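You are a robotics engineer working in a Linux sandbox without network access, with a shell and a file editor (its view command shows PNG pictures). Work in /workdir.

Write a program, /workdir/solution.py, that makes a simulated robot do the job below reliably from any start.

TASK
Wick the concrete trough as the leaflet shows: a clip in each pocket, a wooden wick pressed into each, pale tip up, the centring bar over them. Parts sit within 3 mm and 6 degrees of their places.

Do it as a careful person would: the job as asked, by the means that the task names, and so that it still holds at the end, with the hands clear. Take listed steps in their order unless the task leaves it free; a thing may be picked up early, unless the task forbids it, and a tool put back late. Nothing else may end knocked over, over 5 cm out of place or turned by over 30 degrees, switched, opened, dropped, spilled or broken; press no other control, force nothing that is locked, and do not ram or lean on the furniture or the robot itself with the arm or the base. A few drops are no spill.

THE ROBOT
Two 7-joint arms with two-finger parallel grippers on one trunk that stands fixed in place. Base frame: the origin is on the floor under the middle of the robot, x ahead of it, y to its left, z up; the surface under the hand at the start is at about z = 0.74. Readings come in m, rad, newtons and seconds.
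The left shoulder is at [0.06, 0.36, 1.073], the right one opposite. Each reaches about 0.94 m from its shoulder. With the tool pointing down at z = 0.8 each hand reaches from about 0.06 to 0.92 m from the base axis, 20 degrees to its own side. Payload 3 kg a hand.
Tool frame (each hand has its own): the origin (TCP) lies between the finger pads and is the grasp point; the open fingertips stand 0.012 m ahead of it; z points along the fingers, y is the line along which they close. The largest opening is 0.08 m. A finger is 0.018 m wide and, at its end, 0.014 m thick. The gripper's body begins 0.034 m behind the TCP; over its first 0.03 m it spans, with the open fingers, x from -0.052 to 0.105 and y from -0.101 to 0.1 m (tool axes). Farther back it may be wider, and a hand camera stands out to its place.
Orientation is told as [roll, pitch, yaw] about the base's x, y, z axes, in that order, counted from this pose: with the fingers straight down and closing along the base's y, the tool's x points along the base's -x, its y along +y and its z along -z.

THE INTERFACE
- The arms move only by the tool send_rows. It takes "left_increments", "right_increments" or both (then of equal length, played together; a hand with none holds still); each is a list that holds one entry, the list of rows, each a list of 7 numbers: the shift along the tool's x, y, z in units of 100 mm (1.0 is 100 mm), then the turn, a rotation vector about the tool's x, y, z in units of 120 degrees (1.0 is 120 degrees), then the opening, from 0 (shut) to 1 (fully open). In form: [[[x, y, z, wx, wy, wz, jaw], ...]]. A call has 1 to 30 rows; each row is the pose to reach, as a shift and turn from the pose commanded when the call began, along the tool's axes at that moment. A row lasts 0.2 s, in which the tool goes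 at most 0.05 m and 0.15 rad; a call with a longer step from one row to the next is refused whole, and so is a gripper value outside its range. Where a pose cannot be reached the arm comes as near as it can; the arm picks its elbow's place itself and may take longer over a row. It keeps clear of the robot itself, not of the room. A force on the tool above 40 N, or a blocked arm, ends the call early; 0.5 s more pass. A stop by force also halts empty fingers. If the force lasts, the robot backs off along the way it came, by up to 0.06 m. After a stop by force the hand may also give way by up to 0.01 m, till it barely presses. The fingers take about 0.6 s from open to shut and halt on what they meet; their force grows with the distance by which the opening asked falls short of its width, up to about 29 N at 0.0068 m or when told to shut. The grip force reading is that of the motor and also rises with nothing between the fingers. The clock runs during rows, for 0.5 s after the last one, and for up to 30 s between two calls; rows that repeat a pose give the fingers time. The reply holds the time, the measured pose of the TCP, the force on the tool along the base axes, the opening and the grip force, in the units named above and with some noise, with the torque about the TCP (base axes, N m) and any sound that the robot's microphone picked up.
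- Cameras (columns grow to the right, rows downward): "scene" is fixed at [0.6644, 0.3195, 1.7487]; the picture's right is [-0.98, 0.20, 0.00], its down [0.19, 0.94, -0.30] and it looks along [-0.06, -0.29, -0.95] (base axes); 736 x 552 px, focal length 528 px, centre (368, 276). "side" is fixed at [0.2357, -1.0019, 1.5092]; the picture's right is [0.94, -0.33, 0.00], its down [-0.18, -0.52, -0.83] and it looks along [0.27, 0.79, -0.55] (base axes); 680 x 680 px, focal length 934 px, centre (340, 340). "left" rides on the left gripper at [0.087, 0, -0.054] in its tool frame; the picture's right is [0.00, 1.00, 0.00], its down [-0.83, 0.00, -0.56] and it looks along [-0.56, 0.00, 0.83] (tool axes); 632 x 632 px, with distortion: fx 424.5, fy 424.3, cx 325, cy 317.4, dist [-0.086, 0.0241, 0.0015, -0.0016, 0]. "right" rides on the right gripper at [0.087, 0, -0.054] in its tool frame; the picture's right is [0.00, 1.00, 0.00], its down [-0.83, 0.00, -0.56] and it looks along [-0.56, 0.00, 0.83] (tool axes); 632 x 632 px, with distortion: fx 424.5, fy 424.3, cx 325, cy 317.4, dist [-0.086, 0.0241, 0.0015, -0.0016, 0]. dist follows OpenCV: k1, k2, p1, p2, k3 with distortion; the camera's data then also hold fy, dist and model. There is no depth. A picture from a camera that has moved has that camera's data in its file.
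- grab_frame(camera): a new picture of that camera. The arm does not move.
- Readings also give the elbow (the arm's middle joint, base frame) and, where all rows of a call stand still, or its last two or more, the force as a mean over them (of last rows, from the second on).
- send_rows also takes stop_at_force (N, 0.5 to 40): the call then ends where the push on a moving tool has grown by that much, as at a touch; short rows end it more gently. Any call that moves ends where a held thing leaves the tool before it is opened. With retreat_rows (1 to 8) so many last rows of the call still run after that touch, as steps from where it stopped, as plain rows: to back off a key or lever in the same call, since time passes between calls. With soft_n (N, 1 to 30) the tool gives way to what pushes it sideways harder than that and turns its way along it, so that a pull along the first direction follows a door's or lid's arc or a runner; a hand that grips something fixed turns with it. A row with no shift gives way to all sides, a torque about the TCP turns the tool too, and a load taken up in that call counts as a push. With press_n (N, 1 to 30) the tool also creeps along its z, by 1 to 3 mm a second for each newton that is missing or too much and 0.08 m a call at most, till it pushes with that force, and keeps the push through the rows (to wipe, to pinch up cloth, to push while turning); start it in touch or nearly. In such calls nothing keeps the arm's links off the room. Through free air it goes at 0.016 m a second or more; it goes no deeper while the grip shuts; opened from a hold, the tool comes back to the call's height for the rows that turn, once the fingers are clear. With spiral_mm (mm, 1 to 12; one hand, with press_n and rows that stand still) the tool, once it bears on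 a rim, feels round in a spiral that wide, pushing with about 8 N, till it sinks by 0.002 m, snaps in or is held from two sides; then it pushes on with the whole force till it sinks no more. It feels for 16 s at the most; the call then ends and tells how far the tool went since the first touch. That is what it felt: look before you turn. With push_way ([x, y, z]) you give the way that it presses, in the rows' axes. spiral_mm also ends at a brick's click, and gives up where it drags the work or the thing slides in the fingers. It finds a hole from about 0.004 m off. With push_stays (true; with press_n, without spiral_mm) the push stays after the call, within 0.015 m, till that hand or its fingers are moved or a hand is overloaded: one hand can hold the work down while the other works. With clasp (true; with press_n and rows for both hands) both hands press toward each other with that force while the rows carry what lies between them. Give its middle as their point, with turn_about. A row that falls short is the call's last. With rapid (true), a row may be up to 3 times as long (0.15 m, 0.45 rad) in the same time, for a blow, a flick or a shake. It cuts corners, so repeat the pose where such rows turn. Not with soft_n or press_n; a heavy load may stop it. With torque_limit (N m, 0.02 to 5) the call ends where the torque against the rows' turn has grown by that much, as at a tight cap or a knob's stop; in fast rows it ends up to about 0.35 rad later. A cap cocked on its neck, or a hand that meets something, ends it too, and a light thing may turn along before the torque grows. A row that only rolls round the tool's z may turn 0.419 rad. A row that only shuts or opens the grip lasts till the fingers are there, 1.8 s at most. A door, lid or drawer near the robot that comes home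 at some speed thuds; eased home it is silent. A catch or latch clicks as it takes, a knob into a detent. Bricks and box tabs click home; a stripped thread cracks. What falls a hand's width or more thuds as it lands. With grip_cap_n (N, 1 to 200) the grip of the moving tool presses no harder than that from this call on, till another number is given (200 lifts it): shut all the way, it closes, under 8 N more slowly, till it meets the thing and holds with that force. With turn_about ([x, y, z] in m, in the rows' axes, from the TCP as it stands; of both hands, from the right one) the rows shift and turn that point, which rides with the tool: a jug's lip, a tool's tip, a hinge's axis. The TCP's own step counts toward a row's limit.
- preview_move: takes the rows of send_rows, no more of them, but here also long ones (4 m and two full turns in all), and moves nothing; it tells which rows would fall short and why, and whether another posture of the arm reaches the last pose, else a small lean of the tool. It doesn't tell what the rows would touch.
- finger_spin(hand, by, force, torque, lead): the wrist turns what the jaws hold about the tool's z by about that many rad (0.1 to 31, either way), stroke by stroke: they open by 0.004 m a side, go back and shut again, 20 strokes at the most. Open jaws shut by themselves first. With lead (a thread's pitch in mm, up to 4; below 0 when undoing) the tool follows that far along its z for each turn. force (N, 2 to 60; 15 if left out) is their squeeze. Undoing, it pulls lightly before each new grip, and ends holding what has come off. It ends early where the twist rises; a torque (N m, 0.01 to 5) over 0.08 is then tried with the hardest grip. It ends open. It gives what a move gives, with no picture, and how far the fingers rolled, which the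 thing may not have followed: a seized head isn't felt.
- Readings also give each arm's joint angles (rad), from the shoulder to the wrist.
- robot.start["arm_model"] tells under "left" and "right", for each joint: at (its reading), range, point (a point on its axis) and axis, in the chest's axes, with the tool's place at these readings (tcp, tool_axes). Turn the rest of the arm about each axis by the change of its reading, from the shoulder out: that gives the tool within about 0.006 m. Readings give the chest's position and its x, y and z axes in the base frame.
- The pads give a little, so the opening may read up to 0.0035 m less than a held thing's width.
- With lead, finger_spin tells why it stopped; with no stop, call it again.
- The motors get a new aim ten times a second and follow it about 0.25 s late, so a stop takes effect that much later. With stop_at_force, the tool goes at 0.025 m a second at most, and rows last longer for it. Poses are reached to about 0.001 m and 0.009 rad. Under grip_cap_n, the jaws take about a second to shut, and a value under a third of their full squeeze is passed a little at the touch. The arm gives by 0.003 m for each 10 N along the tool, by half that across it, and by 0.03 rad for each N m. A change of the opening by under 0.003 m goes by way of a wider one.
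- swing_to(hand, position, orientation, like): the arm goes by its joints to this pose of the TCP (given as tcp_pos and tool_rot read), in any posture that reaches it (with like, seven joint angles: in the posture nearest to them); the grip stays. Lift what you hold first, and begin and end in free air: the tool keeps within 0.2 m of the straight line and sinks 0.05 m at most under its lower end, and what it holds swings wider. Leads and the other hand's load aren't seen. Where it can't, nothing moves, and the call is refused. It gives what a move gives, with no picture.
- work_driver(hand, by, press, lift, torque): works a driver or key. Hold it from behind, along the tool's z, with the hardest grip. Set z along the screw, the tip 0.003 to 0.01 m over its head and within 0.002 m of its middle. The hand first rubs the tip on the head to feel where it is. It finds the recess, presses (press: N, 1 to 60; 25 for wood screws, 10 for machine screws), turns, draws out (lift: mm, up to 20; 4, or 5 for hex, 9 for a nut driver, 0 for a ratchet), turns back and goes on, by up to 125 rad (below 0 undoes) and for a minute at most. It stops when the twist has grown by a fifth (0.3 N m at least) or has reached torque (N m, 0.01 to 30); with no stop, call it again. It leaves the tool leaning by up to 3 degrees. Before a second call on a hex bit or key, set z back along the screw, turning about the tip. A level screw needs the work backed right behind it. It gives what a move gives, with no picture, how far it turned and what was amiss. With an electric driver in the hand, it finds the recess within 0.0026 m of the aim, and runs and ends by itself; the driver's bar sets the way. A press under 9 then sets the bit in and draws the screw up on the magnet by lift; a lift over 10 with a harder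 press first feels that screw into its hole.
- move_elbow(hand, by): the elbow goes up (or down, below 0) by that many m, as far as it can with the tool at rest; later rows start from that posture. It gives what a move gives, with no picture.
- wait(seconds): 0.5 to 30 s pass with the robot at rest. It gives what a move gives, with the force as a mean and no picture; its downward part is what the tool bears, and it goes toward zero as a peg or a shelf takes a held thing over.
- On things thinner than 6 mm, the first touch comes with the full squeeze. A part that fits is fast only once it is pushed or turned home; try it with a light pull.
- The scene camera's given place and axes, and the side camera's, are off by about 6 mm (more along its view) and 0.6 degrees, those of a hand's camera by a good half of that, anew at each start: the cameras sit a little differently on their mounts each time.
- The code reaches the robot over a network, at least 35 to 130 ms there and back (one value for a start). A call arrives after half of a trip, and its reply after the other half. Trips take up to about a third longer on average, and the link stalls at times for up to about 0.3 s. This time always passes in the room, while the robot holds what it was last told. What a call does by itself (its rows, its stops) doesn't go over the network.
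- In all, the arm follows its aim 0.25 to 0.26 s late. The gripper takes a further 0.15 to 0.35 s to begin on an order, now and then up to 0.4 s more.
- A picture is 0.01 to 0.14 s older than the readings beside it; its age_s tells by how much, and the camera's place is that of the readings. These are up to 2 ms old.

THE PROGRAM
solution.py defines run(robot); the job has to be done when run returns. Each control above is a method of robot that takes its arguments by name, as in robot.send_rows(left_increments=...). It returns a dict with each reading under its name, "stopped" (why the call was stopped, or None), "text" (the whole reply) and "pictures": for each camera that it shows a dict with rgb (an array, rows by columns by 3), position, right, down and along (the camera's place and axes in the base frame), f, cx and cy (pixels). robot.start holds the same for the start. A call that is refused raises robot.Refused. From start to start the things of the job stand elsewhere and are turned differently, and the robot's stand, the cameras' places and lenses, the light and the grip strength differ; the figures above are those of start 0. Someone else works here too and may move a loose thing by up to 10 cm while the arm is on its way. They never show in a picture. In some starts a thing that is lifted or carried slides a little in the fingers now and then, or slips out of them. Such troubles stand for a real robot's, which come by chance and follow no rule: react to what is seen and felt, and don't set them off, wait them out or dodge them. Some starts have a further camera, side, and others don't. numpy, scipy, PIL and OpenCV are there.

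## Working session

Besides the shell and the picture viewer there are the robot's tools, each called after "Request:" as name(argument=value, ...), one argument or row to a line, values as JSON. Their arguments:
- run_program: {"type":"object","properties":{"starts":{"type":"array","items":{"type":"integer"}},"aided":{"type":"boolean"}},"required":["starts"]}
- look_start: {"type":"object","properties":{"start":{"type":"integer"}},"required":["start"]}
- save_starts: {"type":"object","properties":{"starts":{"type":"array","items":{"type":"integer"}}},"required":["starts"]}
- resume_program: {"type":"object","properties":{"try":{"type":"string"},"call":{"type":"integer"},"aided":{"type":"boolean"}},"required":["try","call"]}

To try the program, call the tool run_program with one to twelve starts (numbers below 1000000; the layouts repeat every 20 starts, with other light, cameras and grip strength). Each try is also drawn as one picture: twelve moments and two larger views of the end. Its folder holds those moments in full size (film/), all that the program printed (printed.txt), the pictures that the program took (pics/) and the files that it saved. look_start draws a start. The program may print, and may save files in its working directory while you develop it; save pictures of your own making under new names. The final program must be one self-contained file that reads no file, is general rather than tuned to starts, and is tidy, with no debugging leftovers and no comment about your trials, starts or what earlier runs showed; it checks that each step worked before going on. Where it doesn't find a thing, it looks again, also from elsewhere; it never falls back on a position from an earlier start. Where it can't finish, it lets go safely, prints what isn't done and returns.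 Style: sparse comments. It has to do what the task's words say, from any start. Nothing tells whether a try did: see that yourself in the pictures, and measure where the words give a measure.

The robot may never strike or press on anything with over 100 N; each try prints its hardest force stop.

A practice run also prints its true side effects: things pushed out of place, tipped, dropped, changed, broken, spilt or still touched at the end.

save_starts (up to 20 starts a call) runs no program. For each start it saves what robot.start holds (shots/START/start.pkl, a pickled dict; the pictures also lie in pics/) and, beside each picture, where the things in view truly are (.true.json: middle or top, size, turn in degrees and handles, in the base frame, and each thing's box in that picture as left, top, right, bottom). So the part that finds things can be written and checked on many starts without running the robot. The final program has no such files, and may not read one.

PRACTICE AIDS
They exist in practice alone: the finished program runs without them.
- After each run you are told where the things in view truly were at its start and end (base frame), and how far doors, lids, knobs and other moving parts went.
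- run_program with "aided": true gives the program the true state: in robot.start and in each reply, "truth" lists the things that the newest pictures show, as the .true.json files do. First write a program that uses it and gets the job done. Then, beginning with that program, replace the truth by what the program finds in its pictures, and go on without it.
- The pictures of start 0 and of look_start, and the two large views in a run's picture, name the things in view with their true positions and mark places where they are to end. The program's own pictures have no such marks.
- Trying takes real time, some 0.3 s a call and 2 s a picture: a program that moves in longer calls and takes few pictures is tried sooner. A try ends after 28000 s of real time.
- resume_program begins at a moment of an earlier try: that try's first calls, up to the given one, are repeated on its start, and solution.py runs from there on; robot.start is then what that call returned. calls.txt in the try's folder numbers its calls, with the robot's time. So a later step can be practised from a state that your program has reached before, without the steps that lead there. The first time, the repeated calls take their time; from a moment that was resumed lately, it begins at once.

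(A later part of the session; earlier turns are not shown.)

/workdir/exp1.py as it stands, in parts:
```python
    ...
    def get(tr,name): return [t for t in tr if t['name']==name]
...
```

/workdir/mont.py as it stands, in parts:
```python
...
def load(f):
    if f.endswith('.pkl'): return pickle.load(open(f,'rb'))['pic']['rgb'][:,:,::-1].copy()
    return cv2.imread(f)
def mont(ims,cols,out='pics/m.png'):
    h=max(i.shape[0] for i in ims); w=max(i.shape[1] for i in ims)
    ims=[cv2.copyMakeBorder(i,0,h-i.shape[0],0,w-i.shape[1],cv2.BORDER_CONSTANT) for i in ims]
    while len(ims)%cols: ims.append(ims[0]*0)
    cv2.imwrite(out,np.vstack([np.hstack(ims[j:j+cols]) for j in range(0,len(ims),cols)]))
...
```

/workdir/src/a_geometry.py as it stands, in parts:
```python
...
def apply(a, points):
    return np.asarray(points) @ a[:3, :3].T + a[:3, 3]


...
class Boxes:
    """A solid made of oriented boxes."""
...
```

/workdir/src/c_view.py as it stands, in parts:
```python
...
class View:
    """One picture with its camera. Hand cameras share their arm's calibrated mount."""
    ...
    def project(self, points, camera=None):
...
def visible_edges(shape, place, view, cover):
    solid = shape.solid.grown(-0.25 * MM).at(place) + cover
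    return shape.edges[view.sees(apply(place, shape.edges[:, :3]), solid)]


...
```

```bash
cd /workdir && cat src/c_view.py src/e_arm.py
```

```text
# ---------------------------------------------------------------- pictures

class View:
    """One picture with its camera. Hand cameras share their arm's calibrated mount."""

    def __init__(self, picture, arm=None):
        self.rgb = np.asarray(picture['rgb'], np.float32)
        axes = np.column_stack([picture['right'], picture['down'], picture['along']])
        self.given = pose(picture['position'], Rotation.from_matrix(axes).as_matrix())
        self.focal = np.array([picture['f'], picture.get('fy', picture['f'])])
        self.centre = np.array([picture['cx'], picture['cy']])
        self.lens = np.array(picture.get('dist', np.zeros(5)), float)
        self.size = np.array(self.rgb.shape[1::-1])
        self.arm = arm
        self.tool = self.given @ inv(CAMERA)
        self.fingers = fingers(arm.width).at(self.tool) if arm else Boxes()
        self.tones = np.log(cv2.GaussianBlur(self.rgb, (0, 0), 0.7) + 12)
        red, green, blue = cv2.split(np.log(cv2.GaussianBlur(self.rgb, (0, 0), 0.9) + 4))
        tint = np.dstack([red - green, red - blue])
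        self.mat_tint = arm.mat_tint if arm else None
        if self.mat_tint is None:
            greenish = (green - red > 0.12) & (2 * green - red - blue > 0.25)
            self.mat_tint = np.median(tint[greenish], 0) if greenish.any() else np.array([-0.25, -0.1])
        self.redness, warmth = cv2.split((tint - self.mat_tint).astype(np.float32))
        self.colour = np.select([self.redness < 0.11, self.redness > 0.72, warmth > 0.55], [MAT, BROWN, WOOD], GREY)

    @property
    def camera(self):
        return self.given @ self.arm.mount if self.arm else self.given

    def project(self, points, camera=None):
        local = apply(inv(self.camera if camera is None else camera), points)
        depth = np.maximum(local[..., 2], 1e-3)
        x, y = np.clip(local[..., 0] / depth, -9, 9), np.clip(local[..., 1] / depth, -9, 9)
        k1, k2, p1, p2 = self.lens[:4]
        r = np.minimum(x * x + y * y, 2)
        radial = 1 + r * (k1 + r * k2)
        bent = np.stack([x * radial + 2 * p1 * x * y + p2 * (r + 2 * x * x),
                         y * radial + 2 * p2 * x * y + p1 * (r + 2 * y * y)], -1)
        return bent * self.focal + self.centre

    def to_plane(self, pixels, z):
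        bent = (np.reshape(pixels, (-1, 1, 2)) - self.centre) / self.focal
        flat = cv2.undistortPoints(bent, np.eye(3), self.lens)[:, 0]
        rays = np.column_stack([flat, np.ones(len(flat))]) @ self.camera[:3, :3].T
        return self.camera[:3, 3] + rays * (z - self.camera[2, 3]) / np.minimum(rays[:, 2:], -1e-3)

    def frames(self, pixels, border=4):
        return ((pixels > border) & (pixels < self.size - 1 - border)).all(-1)

    def sees(self, points, cover=Boxes()):
        hidden = (self.fingers + cover).hide(points, self.camera[:3, 3])
        return self.frames(self.project(points)) & ~hidden

    def colour_at(self, points, cover=Boxes()):
        """The colour class seen at each point, or UNSEEN."""
        known = np.where(self.outline(self.fingers.grown(4 * MM)), UNSEEN, self.colour)
        pixels = self.project(points)
        u, v = np.clip(np.rint(pixels), 0, self.size - 1).astype(int).T
        return np.where(self.frames(pixels, 0) & ~cover.hide(points, self.camera[:3, 3]), known[v, u], UNSEEN)

    def outline(self, solid):
        mask = np.zeros(self.colour.shape, np.uint8)
        for corners in solid.corners():
            points = np.linspace(corners[:, None], corners[None], 5).reshape(-1, 3)
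            points = points[apply(inv(self.camera), points)[:, 2] > 0.02]
            if len(points):
                cv2.fillConvexPoly(mask, cv2.convexHull(np.rint(self.project(points)).astype(np.int32)), 1)
        return mask > 0

    def trace(self, edges, place):
        """Pixels and picture normals of edge samples."""
        pixels = self.project(apply(place, edges[:, :3]))
        along = unit(self.project(apply(place, edges[:, :3] + edges[:, 3:] * 1e-4)) - pixels)
        return pixels, along[:, ::-1] * (-1, 1)

    def nearest_edges(self, pixels, normals, reach):
        """Offsets along the normals to the best edge within reach, and whether there is one."""
        steps = np.arange(-reach - 1, reach + 1.1, 0.5)
        profile = sample(self.tones, pixels[:, None] + steps[:, None] * normals[:, None], cv2.INTER_CUBIC)
        slope = norm(profile[:, 2:] - profile[:, :-2])
        before, here, after = slope[:, :-2], slope[:, 1:-1], slope[:, 2:]
        steps = steps[2:-2]
        peaks = (here >= before) & (here > after) & (here > 0.04)
        merit = peaks * np.sqrt(np.minimum(here, 0.3)) * np.exp(-0.7 * (steps / reach) ** 2)
        best = np.arange(len(pixels)), merit.argmax(1)
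        bend = np.minimum(before[best] - 2 * here[best] + after[best], -1e-6)
        return steps[best[1]] + np.clip(0.25 * (before[best] - after[best]) / bend, -0.5, 0.5), merit[best] > 0


def sample(image, pixels, method=cv2.INTER_LINEAR):
    return cv2.remap(image, pixels.astype(np.float32), None, method, borderMode=cv2.BORDER_REPLICATE)


def nudge(step):
    return pose(step[:3], step[3:])


def slack(x, y, z, roll, pitch, yaw):
    """How far a fit may stray from its guess, in mm and degrees along the part's own axes."""
    return np.array([x * MM, y * MM, z * MM, roll * DEG, pitch * DEG, yaw * DEG])


STANDING = slack(20, 20, 0.5, 0.05, 0.05, 10)
ANYHOW = slack(20, 20, 20, 20, 20, 20)
MOUNT_SLACK = slack(4, 4, 4, 0.4, 0.4, 0.4)


def visible_edges(shape, place, view, cover):
    solid = shape.solid.grown(-0.25 * MM).at(place) + cover
    return shape.edges[view.sees(apply(place, shape.edges[:, :3]), solid)]


def fit(shape, guess, views, freedom=STANDING, reaches=(12, 8, 5, 3, 2, 2), cover=Boxes(), calibrate=None):
    """Move a shape until its edges lie on the pictures' edges; with calibrate, that arm's mount moves too."""
    place = guess
    spread = np.concatenate([freedom, MOUNT_SLACK]) if calibrate else freedom
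    probes = [nudge(step) for step in np.eye(6) * 1e-5]
    for reach in reaches:
        slopes, misses = [np.zeros((0, len(spread)))], [np.zeros(0)]
        for view in views:
            edges = visible_edges(shape, place, view, cover)
            if not len(edges):
                continue
            pixels, normals = view.trace(edges, place)
            offsets, found = view.nearest_edges(pixels, normals, reach)
            moved = [view.project(apply(place @ probe, edges[:, :3])) for probe in probes]
            if calibrate:
                moved += [view.project(apply(place, edges[:, :3]), view.camera @ probe) for probe in probes]
            slopes.append((((np.array(moved) - pixels) * normals).sum(2).T / 1e-5)[found])
            misses.append(offsets[found])
        slope, miss = np.vstack(slopes) * spread, np.concatenate(misses)
        strays = [inv(guess) @ place] + ([calibrate.mount] if calibrate else [])
        strayed = np.concatenate([np.r_[stray[:3, 3], rotvec(stray)] for stray in strays]) / spread
        step = np.zeros(len(spread))
        for scale in np.geomspace(reach, max(0.35, reach / 6), 6):
            weighted = slope.T / (1 + ((miss - slope @ step) / scale) ** 2) / max(1, reach / 2) ** 2
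            step = np.linalg.solve(weighted @ slope + np.eye(len(step)), weighted @ miss - strayed)
        step *= spread
        place = place @ nudge(step[:6])
        if calibrate:
            calibrate.mount = calibrate.mount @ nudge(step[6:])
    return place


def support(shape, place, views, cover=Boxes(), within=1.0, least=0.25):
    """The share of a shape's visible edges that the pictures show; at least that share of all is expected."""
    hits = total = 0
    for view in views:
        edges = visible_edges(shape, place, view, cover)
        if len(edges):
            offsets, found = view.nearest_edges(*view.trace(edges, place), 2 * within)
            hits += (found & (np.abs(offsets) < within)).sum()
            total += len(edges)
    return hits / max(total, least * len(shape.edges))


# ---------------------------------------------------------------- the arms

OPEN = 0.08
LONGEST_STRETCH = 0.708


class Arm:
    """One hand. Its pose is kept in the frame of its camera's places, which is steadier than the readings."""

    def __init__(self, robot, side):
        self.robot, self.side = robot, side
        self.sign = 1 if side == 'left' else -1
        self.shoulder = np.add(robot.start['chest position'], robot.start['arm_model'][side]['point'][0])
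        self.mount, self.calibrated, self.mat_tint = np.eye(4), False, None
        self.offset, self.twist = np.zeros(3), np.eye(4)
        self.reply = robot.start
        self.opening = OPEN
        self.load, self.in_hand = None, None
        self.adopt(robot.start['pictures'][side])

    @property
    def width(self):
        return self.reply[self.side + '_grip_width']

    @property
    def force(self):
        return np.array(self.reply[self.side + '_force'])

    @property
    def reading(self):
        turn = Rotation.from_euler('xyz', self.reply[self.side + '_tool_rot']).as_matrix()
        return pose(self.reply[self.side + '_tcp_pos'], turn) @ TOOL_DOWN

    @property
    def tool(self):
        return shifted(self.reading, self.offset) @ self.twist

    @property
    def held(self):
        return self.tool @ self.in_hand

    def adopt(self, picture):
        view = View(picture, self)
        self.offset = view.tool[:3, 3] - self.reading[:3, 3]
        self.twist = pose(turn=(inv(self.reading) @ view.tool)[:3, :3])
        return view

    def look(self):
        return self.adopt(self.robot.grab_frame(camera=self.side)['pictures'][self.side])

    def yaw(self, tool):
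        """The tool's yaw, unwound to the range of the wrist."""
        return wrap(yaw_and_tilt(tool)[0], self.easy_yaw(tool[:3, 3]))

    def easy_yaw(self, position):
        return heading(position - self.shoulder) - self.sign * 45 * DEG

    def strain(self, tool):
        """How awkward a pose is for the arm; infinite where it is out of reach."""
        back = tool[:3, 3] - 0.207 * tool[:3, 2] - self.shoulder
        along = back @ tool[:3, 2]
        stretch = np.hypot(along, norm(back - along * tool[:3, 2]) - 0.088)
        wound = abs(self.yaw(tool) - self.easy_yaw(tool[:3, 3]))
        if not 0.24 < stretch < LONGEST_STRETCH or wound > 150 * DEG:
            return np.inf
        return (max(0, stretch - 0.66, 0.3 - stretch) / 0.03) ** 2 + (wound / (110 * DEG)) ** 4

    def between(self, a, b, step, turn):
        """Poses from a to b, turning the way that the wrist allows."""
        first, last = (np.r_[p[:3, 3], self.yaw(p), yaw_and_tilt(p)[1]] for p in (a, b))
        change = last - first
        count = int(max(norm(change[:3]) / step, (abs(change[3]) + norm(change[4:])) / turn)) + 1
        return [tool_pose(v[:3], v[3], v[4:]) for v in np.linspace(first, last, count + 1)[1:]]

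    def rows(self, poses, origin):
        steps = [inv(origin) @ p for p in poses]
        rows = [np.r_[s[:3, 3] * 10, rotvec(s) / (120 * DEG), self.opening / OPEN].tolist() for s in steps]
        return {self.side + '_increments': [rows]}

    def play(self, poses, origin=None, **options):
        """Send one call. Rows count from the measured pose, so that each call also takes out the last error."""
        self.reply = self.robot.send_rows(**self.rows(poses, self.tool if origin is None else origin), **options)
        if self.load and self.opening == 0 and self.width < 0.6 * MM:
            name, self.load = self.load.name, None
            raise Setback(f'the {name} left the fingers')

    def follow(self, waypoints):
        step, turn = (0.028, 0.12) if self.load else (0.042, 0.135)
        origin = last = self.tool
        poses = []
        for waypoint in waypoints:
            poses += self.between(last, waypoint, step, turn) + [waypoint]
            last = waypoint
        poses.append(last)
        for chunk in np.array_split(np.array(poses), (len(poses) - 1) // 22 + 1):
            self.play(chunk, origin)
            origin = chunk[-1]
            if self.reply['stopped']:
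                raise Setback(f'the {self.side} arm was stopped: {self.reply["stopped"]}')
            if distance(self.tool, origin) > 0.012 or norm(rotvec(inv(origin) @ self.tool)) > 0.06:
                raise Setback(f'the {self.side} arm fell short')

    def can_follow(self, waypoints):
        origin = last = self.tool
        poses = []
        for waypoint in waypoints:
            poses += self.between(last, waypoint, 0.4, 1.0)
            last = waypoint
        return 'fall short' not in self.robot.preview_move(**self.rows(poses[:30], origin))['text']

    def set_jaws(self, opening, **options):
        self.opening = opening
        for _ in range(3):
            self.play([self.tool] * 3, **options)
            if opening == 0 or abs(self.width - opening) < 1.5 * MM:
                break

    def home_in(self, goal, point=(0, 0, 0), within=0.4 * MM, way=UP, tries=10):
        """Correct until a point of the tool is on the line through its goal; the joints stick and jump."""
        for attempt in range(tries):
            miss = apply(goal, point) - apply(self.tool, point)
            aside = miss - way * (miss @ way)
            turned = norm(rotvec(inv(goal) @ self.tool)) > 0.009
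            if norm(aside) < within * (1 + 0.06 * attempt) and norm(miss) < 1.2 * MM and not turned:
                return
            rough = turned or norm(miss) > 1.2 * MM
            self.play([goal if rough else shifted(self.tool, 0.8 * aside)] * 2)

    def feel(self, way, length, force, step=1 * MM):
        """Go on in a straight line until the push has grown by force; tell whether it has."""
        while length > 1e-5:
            part = min(length, 27 * step)
            rows = [shifted(self.tool, way * s) for s in np.linspace(0, part, int(np.ceil(part / step)) + 1)[1:]]
            self.play(rows + rows[-1:] * 2, stop_at_force=force)
            if self.reply['stopped'] or -self.force @ way > force:
                return True
            length -= part
        return False
```

```bash
cd /workdir && cat exp1.py lay.py mont.py; ls runs; ls runs/006_start1 shots/0
```

```text
import pickle
def look_pose(point, dist, yaw, tilt=0., aim=24*DEG):
    R=tool_pose((0,0,0),yaw)@pose(turn=(0,tilt,0))
    return shifted(R,point-apply(R,CAMERA[:3,3]+dist*np.array([-np.sin(aim),0,np.cos(aim)])))
def run(robot):
    L,R=Arm(robot,'left'),Arm(robot,'right'); log=[]; T={}
    def snap(a,tag,cam=None):
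        r=robot.grab_frame(camera=cam or a.side); p=r['pictures'][cam or a.side]
        if not cam: a.adopt(p)
        log.append(dict(tag=tag,side=cam or a.side,pic=p,truth=r['truth'],reply={k:v for k,v in a.reply.items() if k not in('pictures','truth')})); return r['truth']
    def get(tr,name): return [t for t in tr if t['name']==name]
    def over(a,g,z=.9): 
        z=max(z,g[2,3]); a.follow([shifted(a.tool,UP*max(0,z-a.tool[2,3])),shifted(g,UP*(z-g[2,3])),g])
    def park(a): over(a,tool_pose((.4,a.sign*.62,1.1),-a.sign*.7),1.0)
    def pick(a,c,yaw,z,w):
        g=min((tool_pose((c[0],c[1],z),yaw+k*np.pi) for k in(0,1)),key=a.strain); a.opening=w
        over(a,shifted(g,UP*.04)); return g
    def views(a,c,tag,d=.16):
        e=a.easy_yaw(np.array(c))+a.sign*.5
        for y in(-.9,0,.9):
            over(a,look_pose(np.array(c),d,e+y),.84); tr=snap(a,tag)
        return tr
    try:
        tr=[]
        for a in (L,R):
            a.follow([tool_pose((.4,a.sign*.2,1.15))]); tr+=snap(a,'survey')
            a.follow([tool_pose((.66,a.sign*.3,1.15),-a.sign*.6)]); tr+=snap(a,'survey')
            park(a); tr+=snap(a,'survey')
        tr+=snap(L,'scene','scene')
        t=get(tr,'concrete trough')[-1]
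        for a in (R,L):
            c=np.array(t['centre']); e=heading(c-a.shoulder)
            for dist,y,tl in((.33,0,0),(.26,-1.2,0),(.2,-.5,-.25),(.24,.2,.25),(.22,1.,0)):
                g=look_pose(c,dist,e+a.sign*y,tl)
                while not np.isfinite(a.strain(g)): g=shifted(g,-.01*unit((c-a.shoulder)*[1,1,0]))
                over(a,g); t=(get(snap(a,'calib'),'concrete trough') or [t])[0]; c=np.array(t['centre'])
            if a is R:
                for n in ('wick block','centring bar'):
                    b=get(tr,n)[-1]; views(a,b['centre'],n,.22)
                park(a)
        clips=list({tuple(c['centre']):c for c in get(tr,'wick clip')}.values()); clips.sort(key=lambda c:c['centre'][0])
        rng=np.random.default_rng(int(t['yaw'])+999)
        for i,c in enumerate(clips[:2]):
            L.opening=OPEN
            c=min(get(views(L,c['centre'],'clip'),'wick clip'),key=lambda u:norm(np.subtract(u['centre'],c['centre'])))
            g=pick(L,c['centre'],c['yaw']*DEG,.759,.035); snap(L,'pregrasp'); L.follow([g]); L.set_jaws(0); snap(L,'grasped')
            p=np.array([*c['centre'][:2],.80]) if i==0 else np.array([*t['centre'][:2],.825])+np.r_[rng.uniform(-.02,.02,2),0]
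            over(L,pose(p,g[:3,:3]),.84); print('width',L.width); snap(L,'held')
            L.follow([pose(p,g[:3,:3])@pose(turn=[(.25,0,0),(0,.7,0),(.3,.4,0)][rng.integers(3)])]); L.set_jaws(.05); L.opening=OPEN
            print(get(views(L,[*p[:2],.755],'dropped',.17),'wick clip'))
    except Setback as e: print('SETBACK',e)
    pickle.dump(log,open('log.pkl','wb'))
import json,glob,pickle,sys
import numpy as np, cv2
def truth(i):
    T=[]
    for f in glob.glob(f'shots/{i}/pics/*.true.json'):
        for t in json.load(open(f))['things']:
            if not any(u['name']==t['name'] and u['centre']==t['centre'] for u in T): T.append(t)
    return sorted(T,key=lambda t:t['name'])
if __name__=='__main__':
  for i in range(20):
    s=pickle.load(open(f'shots/{i}/start.pkl','rb'))
    print(i,list(s['pictures']),s['left_tcp_pos'],s['right_tcp_pos'],s['left_tool_rot'],s['chest position'],s['pictures']['scene']['position'],s['pictures']['scene']['f'],s['pictures']['left']['f'],s['pictures']['left']['rgb'].shape)
    for t in truth(i): print('   ',t['name'],t['centre'],t['size'],t['yaw'],t['tilt'],t['foot_top_z'])
import sys,pickle,cv2,numpy as np,glob
def load(f):
    if f.endswith('.pkl'): return pickle.load(open(f,'rb'))['pic']['rgb'][:,:,::-1].copy()
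    return cv2.imread(f)
def mont(ims,cols,out='pics/m.png'):
    h=max(i.shape[0] for i in ims); w=max(i.shape[1] for i in ims)
    ims=[cv2.copyMakeBorder(i,0,h-i.shape[0],0,w-i.shape[1],cv2.BORDER_CONSTANT) for i in ims]
    while len(ims)%cols: ims.append(ims[0]*0)
    cv2.imwrite(out,np.vstack([np.hstack(ims[j:j+cols]) for j in range(0,len(ims),cols)]))
if __name__=='__main__':
    mont([load(f) for f in sys.argv[2:]],int(sys.argv[1]))
002_start0
003_start0
004_start0
005_start0
006_start1
006_start10
006_start11
006_start13
006_start16
006_start18
006_start19
006_start3
006_start5
006_start7
runs/006_start1:
calls.txt
film
film.png
log.pkl
pics
printed.txt
solution.py

shots/0:
pics
start.pkl
```

```bash
cd /workdir && cat > t6.py <<'EOF'
import pickle,sys,cv2,numpy as np
from mont import mont
ims=[]
for s in (10,18,19):
    log=pickle.load(open(f'runs/006_start{s}/log.pkl','rb'))
    for e in log:
        if e['tag'] in('pregrasp','grasped','held'):
            r=e['reply']; print(s,e['tag'],r['left_tcp_pos'],r['left_tool_rot'],r['left_grip_width'],[ (t['centre'],t['yaw'],t['tilt']) for t in e['truth'] if t['name']=='wick clip'])
            if e['tag']!='pregrasp': ims.append(e['pic']['rgb'][300:632,160:492,::-1])
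mont(ims,4)
log=pickle.load(open(f'runs/006_start1/log.pkl','rb'))
print(log[0]['truth']); print({k:v for k,v in log[0]['pic'].items() if k!='rgb'})
EOF
python t6.py
```

```text
10 pregrasp [0.6218, 0.1935, 0.796] [-0.004, 0.005, -1.553] 0.0354 [([0.676, 0.107, 0.751], 37.0, 0), ([0.621, 0.195, 0.751], -89.0, 0), ([0.682, 0.236, 0.751], -128.0, 0)]
10 grasped [0.6211, 0.1958, 0.7618] [-0.002, 0.002, -1.554] 0.0058 [([0.676, 0.107, 0.751], 37.0, 0), ([0.621, 0.195, 0.751], -89.0, 2), ([0.682, 0.236, 0.751], -128.0, 0)]
10 held [0.6202, 0.1925, 0.7994] [-0.002, 0.002, -1.554] 0.0058 [([0.676, 0.107, 0.751], 37.0, 0), ([0.62, 0.191, 0.789], -89.0, 2), ([0.682, 0.236, 0.751], -128.0, 0)]
10 pregrasp [0.6774, 0.1082, 0.7994] [-0.003, 0.004, -2.494] 0.0352 [([0.676, 0.107, 0.751], 37.0, 0), ([0.654, 0.241, 0.753], 26.0, 94), ([0.682, 0.236, 0.751], -128.0, 0)]
10 grasped [0.6752, 0.1082, 0.7574] [0.002, -0.002, -2.494] 0.0168 [([0.675, 0.108, 0.751], 37.0, 0), ([0.654, 0.241, 0.753], 26.0, 94), ([0.682, 0.236, 0.751], -128.0, 0)]
10 held [0.5311, 0.2725, 0.8263] [-0.002, 0.0, -2.496] 0.0168 [([0.531, 0.272, 0.82], 37.0, 0), ([0.654, 0.241, 0.753], 26.0, 94), ([0.682, 0.236, 0.751], -128.0, 0)]
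18 pregrasp [0.5971, 0.1477, 0.7985] [0.0, 0.0, -0.031] 0.0346 [([0.725, 0.282, 0.751], 3.0, 0), ([0.651, 0.278, 0.751], 161.0, 0), ([0.597, 0.148, 0.751], 178.0, 0)]
18 grasped [0.5989, 0.1466, 0.7584] [0.0, 0.0, -0.04] 0.0059 [([0.725, 0.282, 0.751], 3.0, 0), ([0.651, 0.278, 0.751], 161.0, 0), ([0.596, 0.147, 0.751], 178.0, 0)]
18 held [0.5964, 0.1497, 0.7999] [-0.007, 0.003, -0.032] 0.0059 [([0.725, 0.282, 0.751], 3.0, 0), ([0.651, 0.278, 0.751], 161.0, 0), ([0.593, 0.15, 0.793], 178.0, 1)]
18 pregrasp [0.652, 0.277, 0.7994] [-0.005, -0.002, -0.333] 0.0346 [([0.725, 0.282, 0.751], 3.0, 0), ([0.651, 0.278, 0.751], 161.0, 0), ([0.594, 0.117, 0.747], 178.0, 109)]
18 grasped [0.6509, 0.2783, 0.7576] [0.003, 0.007, -0.333] 0.0172 [([0.725, 0.282, 0.751], 3.0, 0), ([0.651, 0.278, 0.751], 161.0, 0), ([0.594, 0.117, 0.747], 178.0, 109)]
18 held [0.7463, 0.0643, 0.8257] [0.002, 0.0, -0.331] 0.0172 [([0.725, 0.282, 0.751], 3.0, 0), ([0.747, 0.064, 0.819], 161.0, 0), ([0.594, 0.117, 0.747], 178.0, 109)]
19 pregrasp [0.5861, 0.2706, 0.7997] [0.005, -0.001, 0.445] 0.0346 [([0.779, 0.061, 0.751], 21.0, 0), ([0.71, 0.261, 0.751], 47.0, 0), ([0.587, 0.272, 0.751], -155.0, 0)]
19 grasped [0.5867, 0.2711, 0.7567] [0.0, 0.002, 0.433] 0.017 [([0.779, 0.061, 0.751], 21.0, 0), ([0.71, 0.261, 0.751], 47.0, 0), ([0.587, 0.271, 0.751], -155.0, 0)]
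19 held [0.5871, 0.2698, 0.7998] [0.0, 0.002, 0.433] 0.017 [([0.779, 0.061, 0.751], 21.0, 0), ([0.71, 0.261, 0.751], 47.0, 0), ([0.588, 0.27, 0.794], -155.0, 0)]
19 pregrasp [0.7089, 0.2589, 0.799] [-0.005, 0.002, -2.319] 0.035 [([0.779, 0.061, 0.751], 21.0, 0), ([0.713, 0.33, 0.751], 50.0, 0), ([0.578, 0.244, 0.751], -179.0, 0)]
19 grasped [0.7101, 0.2595, 0.7584] [0.005, 0.004, -2.327] 0.0 [([0.779, 0.061, 0.751], 21.0, 0), ([0.713, 0.33, 0.751], 50.0, 0), ([0.578, 0.244, 0.751], -179.0, 0)]
19 held [0.596, 0.0752, 0.8254] [-0.005, 0.002, -2.32] 0.0 [([0.779, 0.061, 0.751], 21.0, 0), ([0.713, 0.33, 0.751], 50.0, 0), ([0.578, 0.244, 0.751], -179.0, 0)]
[{'name': 'concrete trough', 'centre': [0.628, 0.144, 0.763], 'size': [0.22, 0.092, 0.046], 'yaw': -96.0, 'tilt': 0, 'foot_top_z': [0.74, 0.786]}, {'name': 'wick clip', 'centre': [0.673, 0.331, 0.751], 'size': [0.026, 0.018, 0.022], 'yaw': 26.0, 'tilt': 0, 'foot_top_z': [0.74, 0.762]}, {'name': 'wick clip', 'centre': [0.641, 0.568, 0.751], 'size': [0.026, 0.018, 0.022], 'yaw': 124.0, 'tilt': 0, 'foot_top_z': [0.74, 0.762]}, {'name': 'wick clip', 'centre': [0.565, 0.533, 0.751], 'size': [0.026, 0.018, 0.022], 'yaw': 111.0, 'tilt': 0, 'foot_top_z': [0.74, 0.762]}, {'name': 'centring bar', 'centre': [0.466, -0.121, 0.748], 'size': [0.242, 0.028, 0.017], 'yaw': 19.0, 'tilt': 0, 'foot_top_z': [0.74, 0.757]}, {'name': 'wooden wick', 'centre': [0.789, -0.085, 0.781], 'size': [0.019, 0.002, 0.066], 'yaw': -127.0, 'tilt': 2, 'foot_top_z': [0.748, 0.814]}, {'name': 'wooden wick', 'centre': [0.759, -0.125, 0.781], 'size': [0.019, 0.002, 0.066], 'yaw': -127.0, 'tilt': 2, 'foot_top_z': [0.748, 0.814]}, {'name': 'wooden wick', 'centre': [0.729, -0.165, 0.781], 'size': [0.019, 0.002, 0.066], 'yaw': -127.0, 'tilt': 2, 'foot_top_z': [0.748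, 0.814]}, {'name': 'wick block', 'centre': [0.76, -0.125, 0.753], 'size': [0.16, 0.06, 0.026], 'yaw': -127.0, 'tilt': 0, 'foot_top_z': [0.74, 0.766]}, {'name': 'sealed wax carton', 'centre': [0.938, -0.35, 0.81], 'size': [0.2, 0.13, 0.14], 'yaw': -96.0, 'tilt': 0, 'foot_top_z': [0.74, 0.88]}]
{'position': array([0.3114, 0.1992, 1.2043]), 'right': array([-1.e-04,  1.e+00,  1.e-03]), 'down': array([ 8.273e-01, -5.000e-04,  5.619e-01]), 'along': array([ 5.619e-01,  8.000e-04, -8.273e-01]), 'f': 424.5, 'cx': 325.0, 'cy': 317.4, 'fy': 424.3, 'dist': array([-0.086 ,  0.0241,  0.0015, -0.0016,  0.    ]), 'model': 'radial', 'age_s': 0.032}
```

View /workdir/pics/m.png

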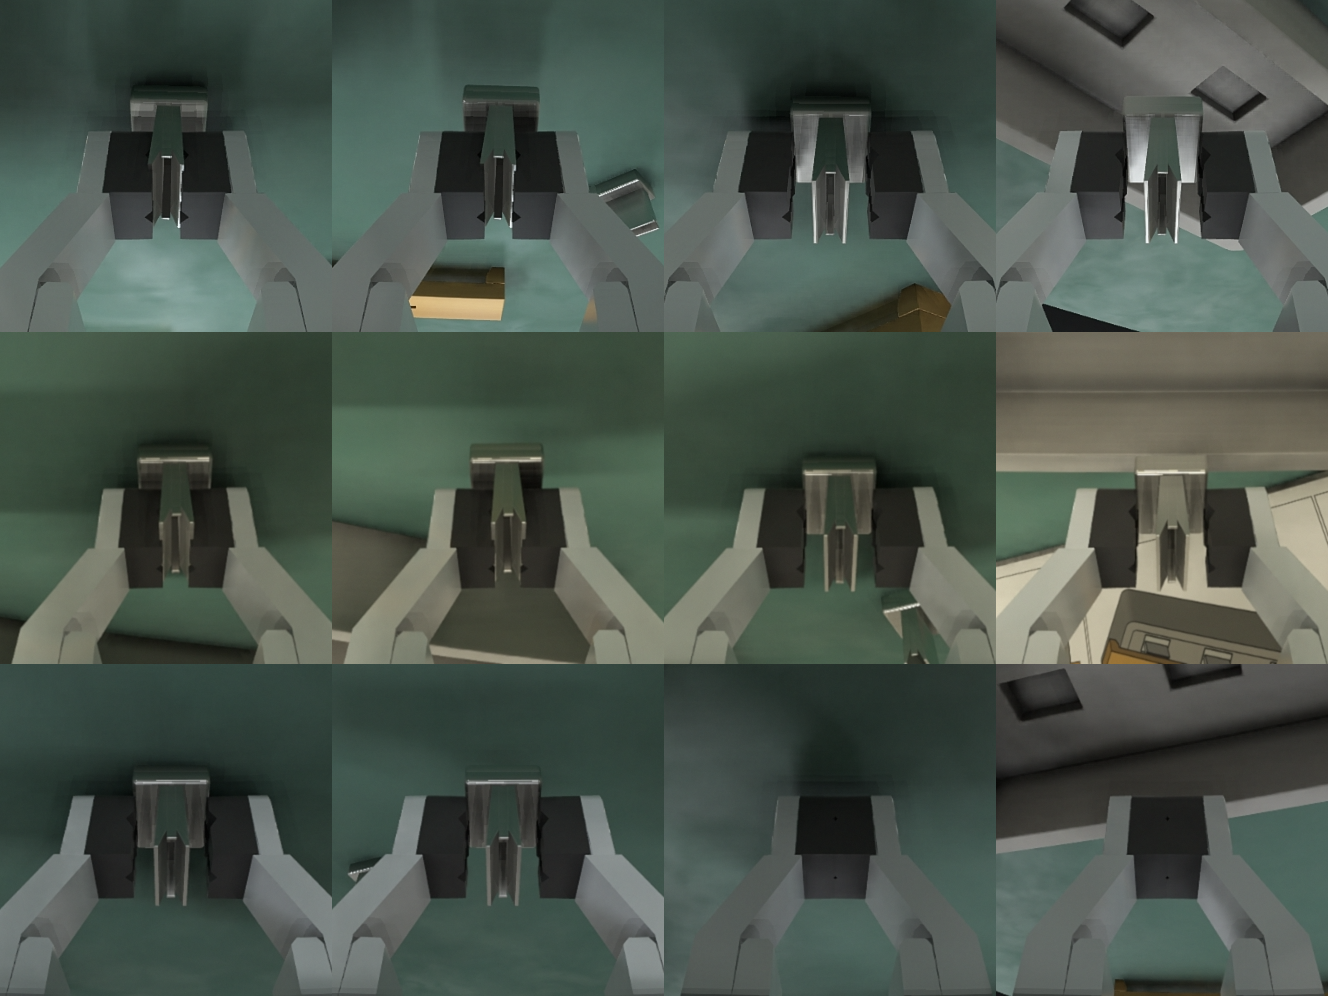

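```bash
cd /workdir && cat > t6.py <<'EOF'
import pickle,sys,cv2,numpy as np
from mont import mont
ims=[]
log=pickle.load(open(f'runs/006_start{sys.argv[1]}/log.pkl','rb'))
for e in log:
    if e['tag'] in sys.argv[3:]:
        im=e['pic']['rgb'][:,:,::-1]
        ims.append(cv2.resize(im,None,fx=480/im.shape[1],fy=480/im.shape[1],interpolation=cv2.INTER_AREA))
mont(ims,int(sys.argv[2]))
EOF
python t6.py 13 4 survey scene; cat runs/006_start3/printed.txt; tail -12 runs/006_start3/calls.txt | cut -c1-300
```

```text
SETBACK the left arm was stopped: stopped in row 2 (left hand): the force on the tool passed its limit at 40 N (the readings are from after the stop); the commanded pose is now the measured one
44 80.2 s grab_frame
45 83.7 s send_rows
46 83.8 s grab_frame
47 88.7 s send_rows
48 88.8 s grab_frame
49 92.1 s send_rows
50 92.2 s grab_frame
51 95.5 s send_rows
52 95.7 s grab_frame
53 99.3 s send_rows
54 99.5 s grab_frame
55 100.5 s send_rows
```

View /workdir/pics/m.png

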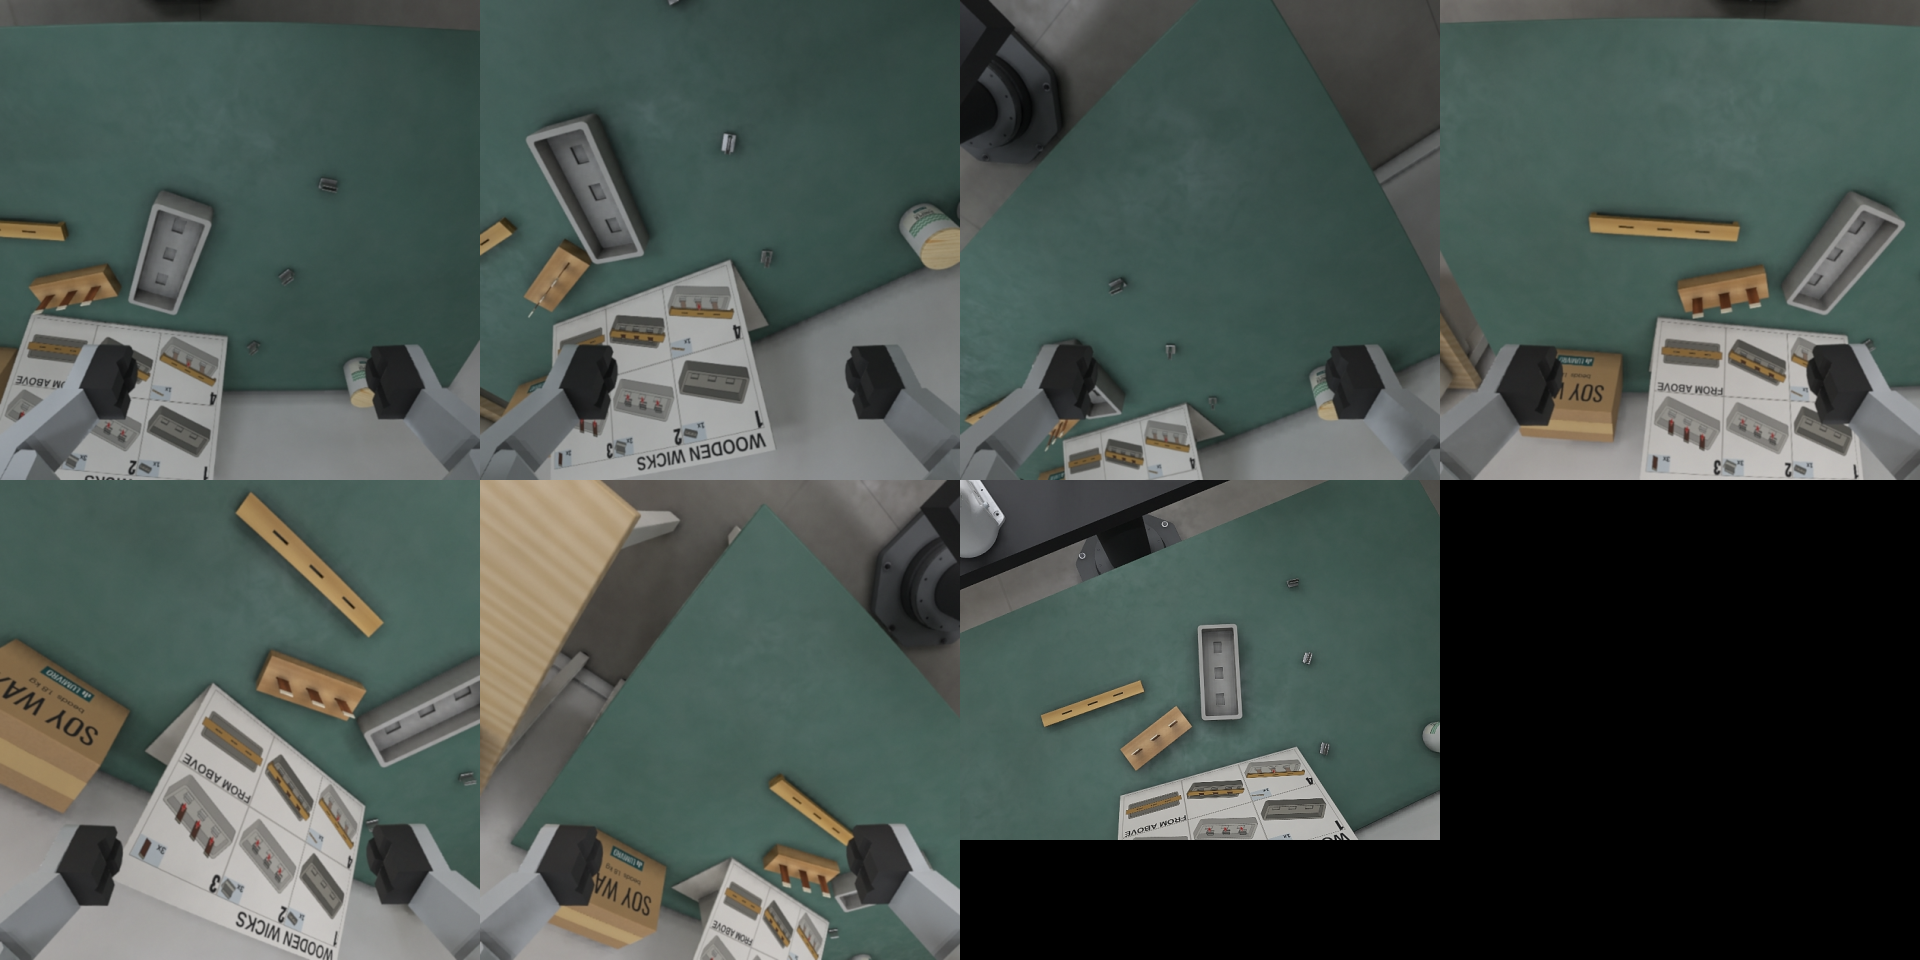

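View /workdir/runs/006_start3/film.png

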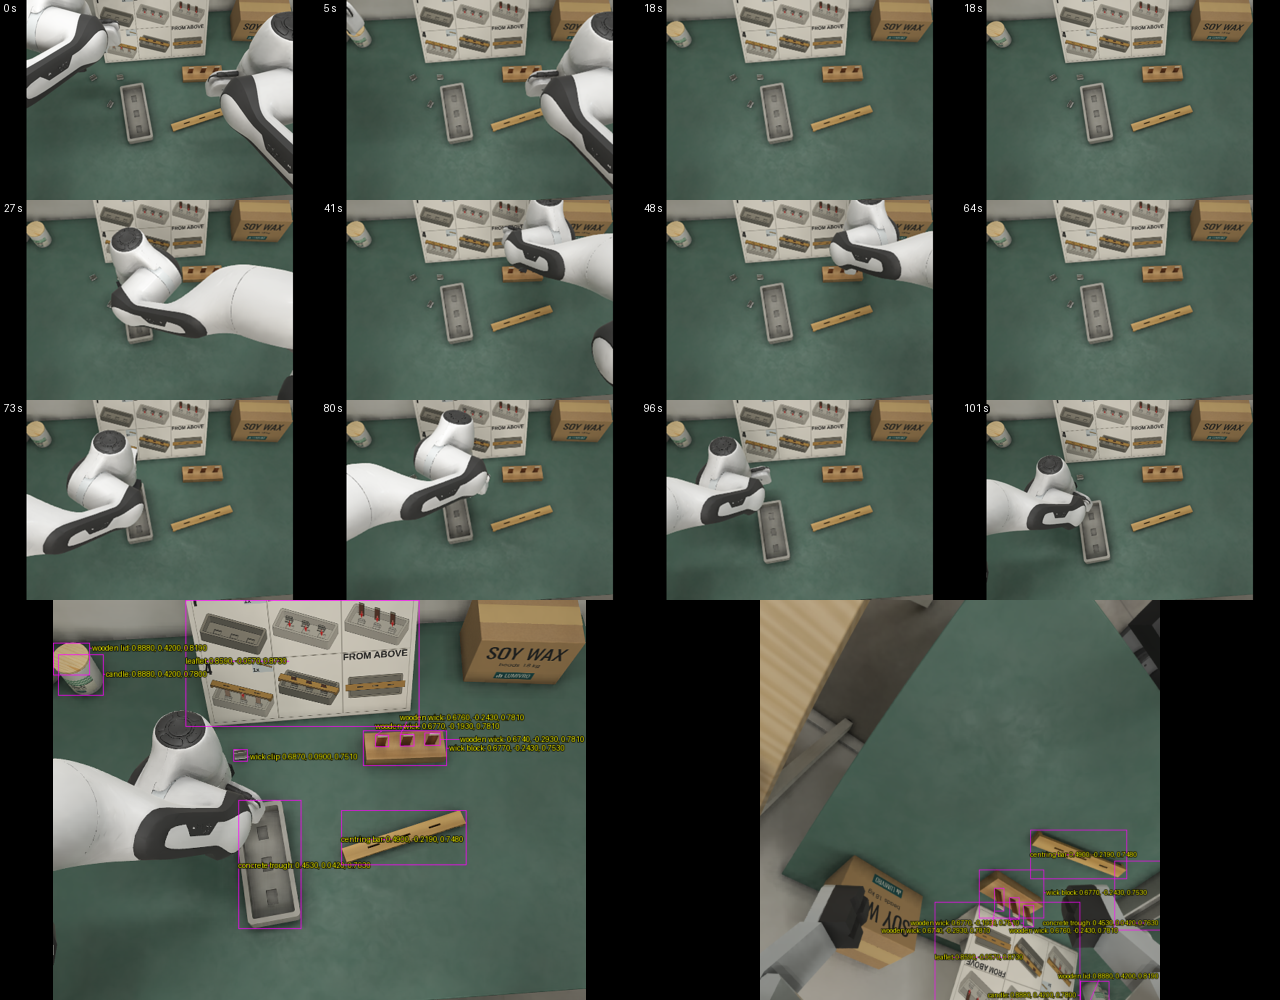

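```bash
cd /workdir && cat > t7.py <<'EOF'
import pickle,sys,cv2,numpy as np
log=pickle.load(open(f'runs/006_start3/log.pkl','rb'))
for e in log[-7:]:
    r=e['reply']; print(e['tag'],r['time_s'],r['left_tcp_pos'],r['left_tool_rot'],r['left_grip_width'],r['left_force'],[ (t['name'][:6],t['centre'],t['yaw']) for t in e['truth'] if t['name'] in('wick clip','concrete trough')])
EOF
python t7.py; python t6.py 3 4 clip pregrasp; ls runs/006_start3/film
```

```text
calib 76.2 [0.5127, 0.0529, 0.8904] [-0.003, -0.246, -1.117] 0.0802 [-0.3, 0.2, 0.3] [('concre', [0.525, 0.029, 0.763], -173.0), ('wick c', [0.692, 0.199, 0.751], -60.0), ('wick c', [0.572, 0.13, 0.751], -30.0), ('wick c', [0.687, 0.09, 0.751], 93.0)]
calib 80.1 [0.5522, 0.0151, 0.9242] [0.004, 0.251, -0.417] 0.0802 [-0.3, -0.9, -0.7] [('concre', [0.525, 0.029, 0.763], -173.0), ('wick c', [0.692, 0.199, 0.751], -60.0), ('wick c', [0.572, 0.13, 0.751], -30.0), ('wick c', [0.687, 0.09, 0.751], 93.0)]
calib 83.7 [0.5209, 0.0279, 0.9103] [0.002, -0.004, 0.384] 0.0802 [0.0, 0.4, 0.2] [('concre', [0.525, 0.029, 0.763], -173.0), ('wick c', [0.692, 0.199, 0.751], -60.0), ('wick c', [0.572, 0.13, 0.751], -30.0), ('wick c', [0.687, 0.09, 0.751], 93.0)]
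clip 88.7 [0.5697, 0.107, 0.8439] [-0.007, -0.003, -1.607] 0.0802 [0.3, 0.8, -1.1] [('concre', [0.454, 0.042, 0.763], -174.0), ('wick c', [0.692, 0.199, 0.751], -60.0), ('wick c', [0.572, 0.13, 0.751], -30.0), ('wick c', [0.687, 0.09, 0.751], 93.0)]
clip 92.1 [0.5872, 0.1164, 0.8431] [0.005, 0.003, -0.715] 0.0802 [-0.7, 0.5, -0.3] [('concre', [0.454, 0.042, 0.763], -174.0), ('wick c', [0.692, 0.199, 0.751], -60.0), ('wick c', [0.572, 0.13, 0.751], -30.0), ('wick c', [0.687, 0.09, 0.751], 93.0)]
clip 95.5 [0.5922, 0.1328, 0.8434] [-0.003, 0.002, 0.194] 0.0802 [0.5, 0.2, -0.9] [('concre', [0.454, 0.042, 0.763], -174.0), ('wick c', [0.692, 0.199, 0.751], -60.0), ('wick c', [0.572, 0.13, 0.751], -30.0), ('wick c', [0.687, 0.09, 0.751], 93.0)]
pregrasp 99.3 [0.5736, 0.1309, 0.7995] [0.004, 0.0, -0.522] 0.0354 [-0.2, 0.2, -0.2] [('concre', [0.454, 0.042, 0.763], -174.0), ('wick c', [0.692, 0.199, 0.751], -60.0), ('wick c', [0.572, 0.13, 0.751], -30.0), ('wick c', [0.687, 0.09, 0.751], 93.0)]
00_0s.png
01_5s.png
02_18s.png
03_18s.png
04_27s.png
05_41s.png
06_48s.png
07_64s.png
08_73s.png
09_80s.png
10_96s.png
11_101s.png
```

View /workdir/pics/m.png

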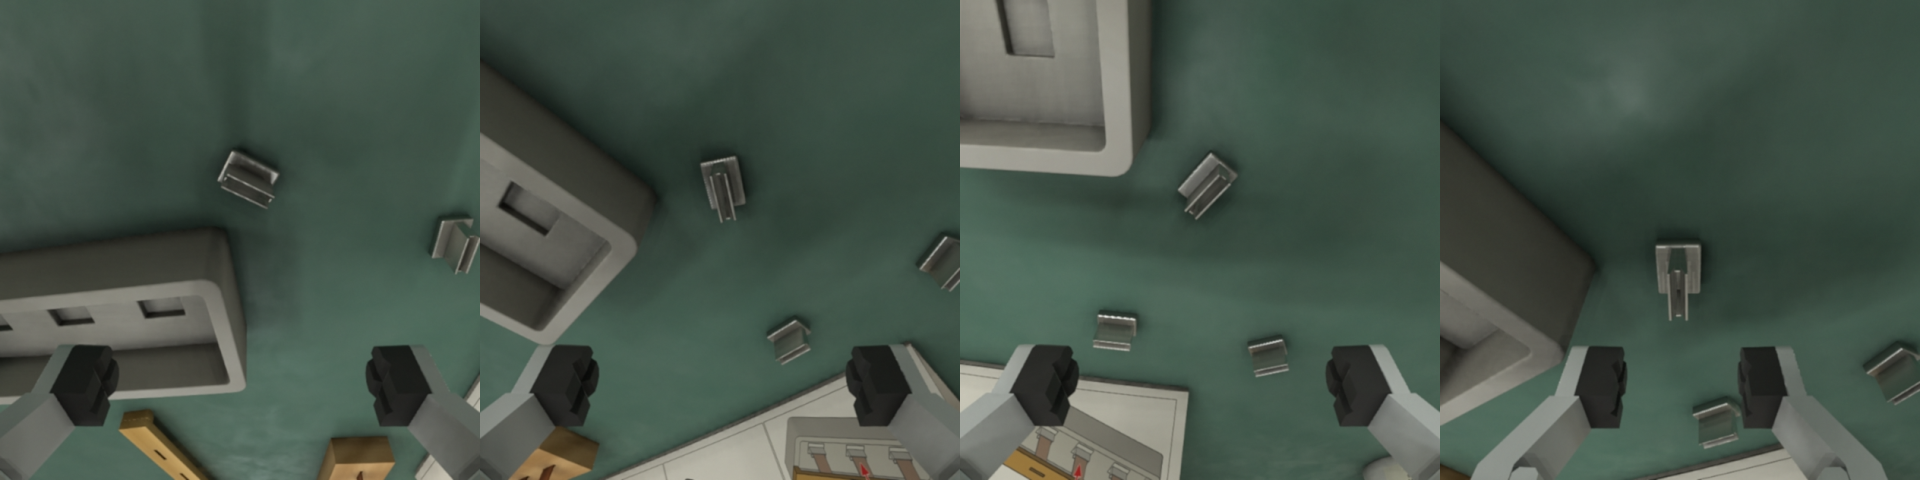

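```bash
cd /workdir && rm -f t1.py t2.py t3.py t4.py t5.py && cat > off.py <<'EOF'
# offline helpers
import glob,pickle,sys,time
for f in sorted(glob.glob('src/[a-d]_*.py')): exec(compile(open(f).read(),f,'exec'))
from mont import mont
np.set_printoptions(precision=2,suppress=True,linewidth=170)
STARTS=(1,3,5,7,10,11,13,16,18,19)
class FakeArm:
    def __init__(s,side): s.side=side; s.width=.08; s.mount=np.eye(4); s.mat_tint=None; s.load=None
def load(s,run='006'):
    log=pickle.load(open(f'runs/{run}_start{s}/log.pkl','rb')); A={k:FakeArm(k) for k in('left','right')}; V=[]
    for e in log:
        a=A.get(e['side'])
        if a: a.width=e['reply'][a.side+'_grip_width']
        v=View(e['pic'],a); v.tag=e['tag']; v.truth=e['truth']; v.side=e['side']; v.reply=e['reply']; V.append(v)
    return A,V
PAL=np.array([(0,0,0),(0,110,0),(200,200,200),(0,180,255),(0,0,200)],np.uint8)
def bgr(v): return np.ascontiguousarray(v.rgb[:,:,::-1]).astype(np.uint8)
def draw(v,items,scale=1,crop=None,cover=Boxes(),gain=1):
    im=cv2.convertScaleAbs(bgr(v),alpha=gain); o=np.zeros(2)
    if crop is not None:
        c,h=crop; o=np.rint(c).astype(int)-h
        im=cv2.getRectSubPix(im,(2*h+1,2*h+1),tuple(float(x) for x in o+h))
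    im=cv2.resize(im,None,fx=scale,fy=scale,interpolation=cv2.INTER_CUBIC if scale>1 else cv2.INTER_AREA)
    for i,(sh,p) in enumerate(items):
        if p is None: continue
        for q in v.project(apply(p,visible_edges(sh,p,v,cover)[:,:3])):
            cv2.circle(im,tuple(int(x) for x in np.rint(((q-o+.5)*scale-.5)*16)),12,[(0,0,255),(255,255,0),(255,0,255)][i%3],-1,cv2.LINE_AA,4)
    return im
def tr(v,name): return [t for t in v.truth if t['name']==name]
EOF
cat > t1.py <<'EOF'
from off import *
ims=[]
for s in STARTS:
    A,V=load(s)
    for side in('left','right','scene'):
        t=np.array([v.mat_tint for v in V if v.side==side]); print(s,side,t[0],t.min(0),t.max(0),end=' | ')
    print()
    for v in (V[1],[v for v in V if v.tag=='calib'][-2]): ims.append(cv2.resize(PAL[v.colour],(380,380),interpolation=cv2.INTER_AREA))
mont(ims,5)
EOF
python t1.py
```

```text
1 left [-0.21 -0.04] [-0.21 -0.04] [-0.18 -0.02] | 1 right [-0.22 -0.06] [-0.23 -0.06] [-0.21 -0.04] | 1 scene [-0.2  -0.02] [-0.2  -0.02] [-0.2  -0.02] | 
3 left [-0.26 -0.12] [-0.27 -0.13] [-0.24 -0.11] | 3 right [-0.25 -0.1 ] [-0.26 -0.11] [-0.24 -0.09] | 3 scene [-0.23 -0.11] [-0.23 -0.11] [-0.23 -0.11] | 
5 left [-0.29 -0.15] [-0.29 -0.16] [-0.26 -0.13] | 5 right [-0.29 -0.15] [-0.3  -0.15] [-0.28 -0.13] | 5 scene [-0.24 -0.05] [-0.24 -0.05] [-0.24 -0.05] | 
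7 left [-0.28 -0.17] [-0.28 -0.17] [-0.24 -0.15] | 7 right [-0.34 -0.23] [-0.34 -0.23] [-0.33 -0.23] | 7 scene [-0.34 -0.29] [-0.34 -0.29] [-0.34 -0.29] | 
10 left [-0.28 -0.19] [-0.28 -0.19] [-0.24 -0.16] | 10 right [-0.22 -0.11] [-0.24 -0.11] [-0.22 -0.1 ] | 10 scene [-0.26 -0.19] [-0.26 -0.19] [-0.26 -0.19] | 
11 left [-0.21 -0.09] [-0.22 -0.1 ] [-0.19 -0.06] | 11 right [-0.23 -0.09] [-0.24 -0.1 ] [-0.22 -0.09] | 11 scene [-0.17 -0.04] [-0.17 -0.04] [-0.17 -0.04] | 
13 left [-0.29 -0.23] [-0.3  -0.23] [-0.26 -0.2 ] | 13 right [-0.26 -0.19] [-0.27 -0.2 ] [-0.25 -0.18] | 13 scene [-0.26 -0.19] [-0.26 -0.19] [-0.26 -0.19] | 
16 left [-0.23 -0.06] [-0.24 -0.06] [-0.2  -0.05] | 16 right [-0.26 -0.13] [-0.27 -0.14] [-0.26 -0.12] | 16 scene [-0.22 -0.08] [-0.22 -0.08] [-0.22 -0.08] | 
18 left [-0.23 -0.03] [-0.24 -0.04] [-0.21 -0.02] | 18 right [-0.24 -0.09] [-0.25 -0.09] [-0.23 -0.07] | 18 scene [-0.22 -0.03] [-0.22 -0.03] [-0.22 -0.03] | 
19 left [-0.27 -0.18] [-0.28 -0.18] [-0.24 -0.14] | 19 right [-0.25 -0.17] [-0.25 -0.17] [-0.24 -0.16] | 19 scene [-0.33 -0.28] [-0.33 -0.28] [-0.33 -0.28] | 
```

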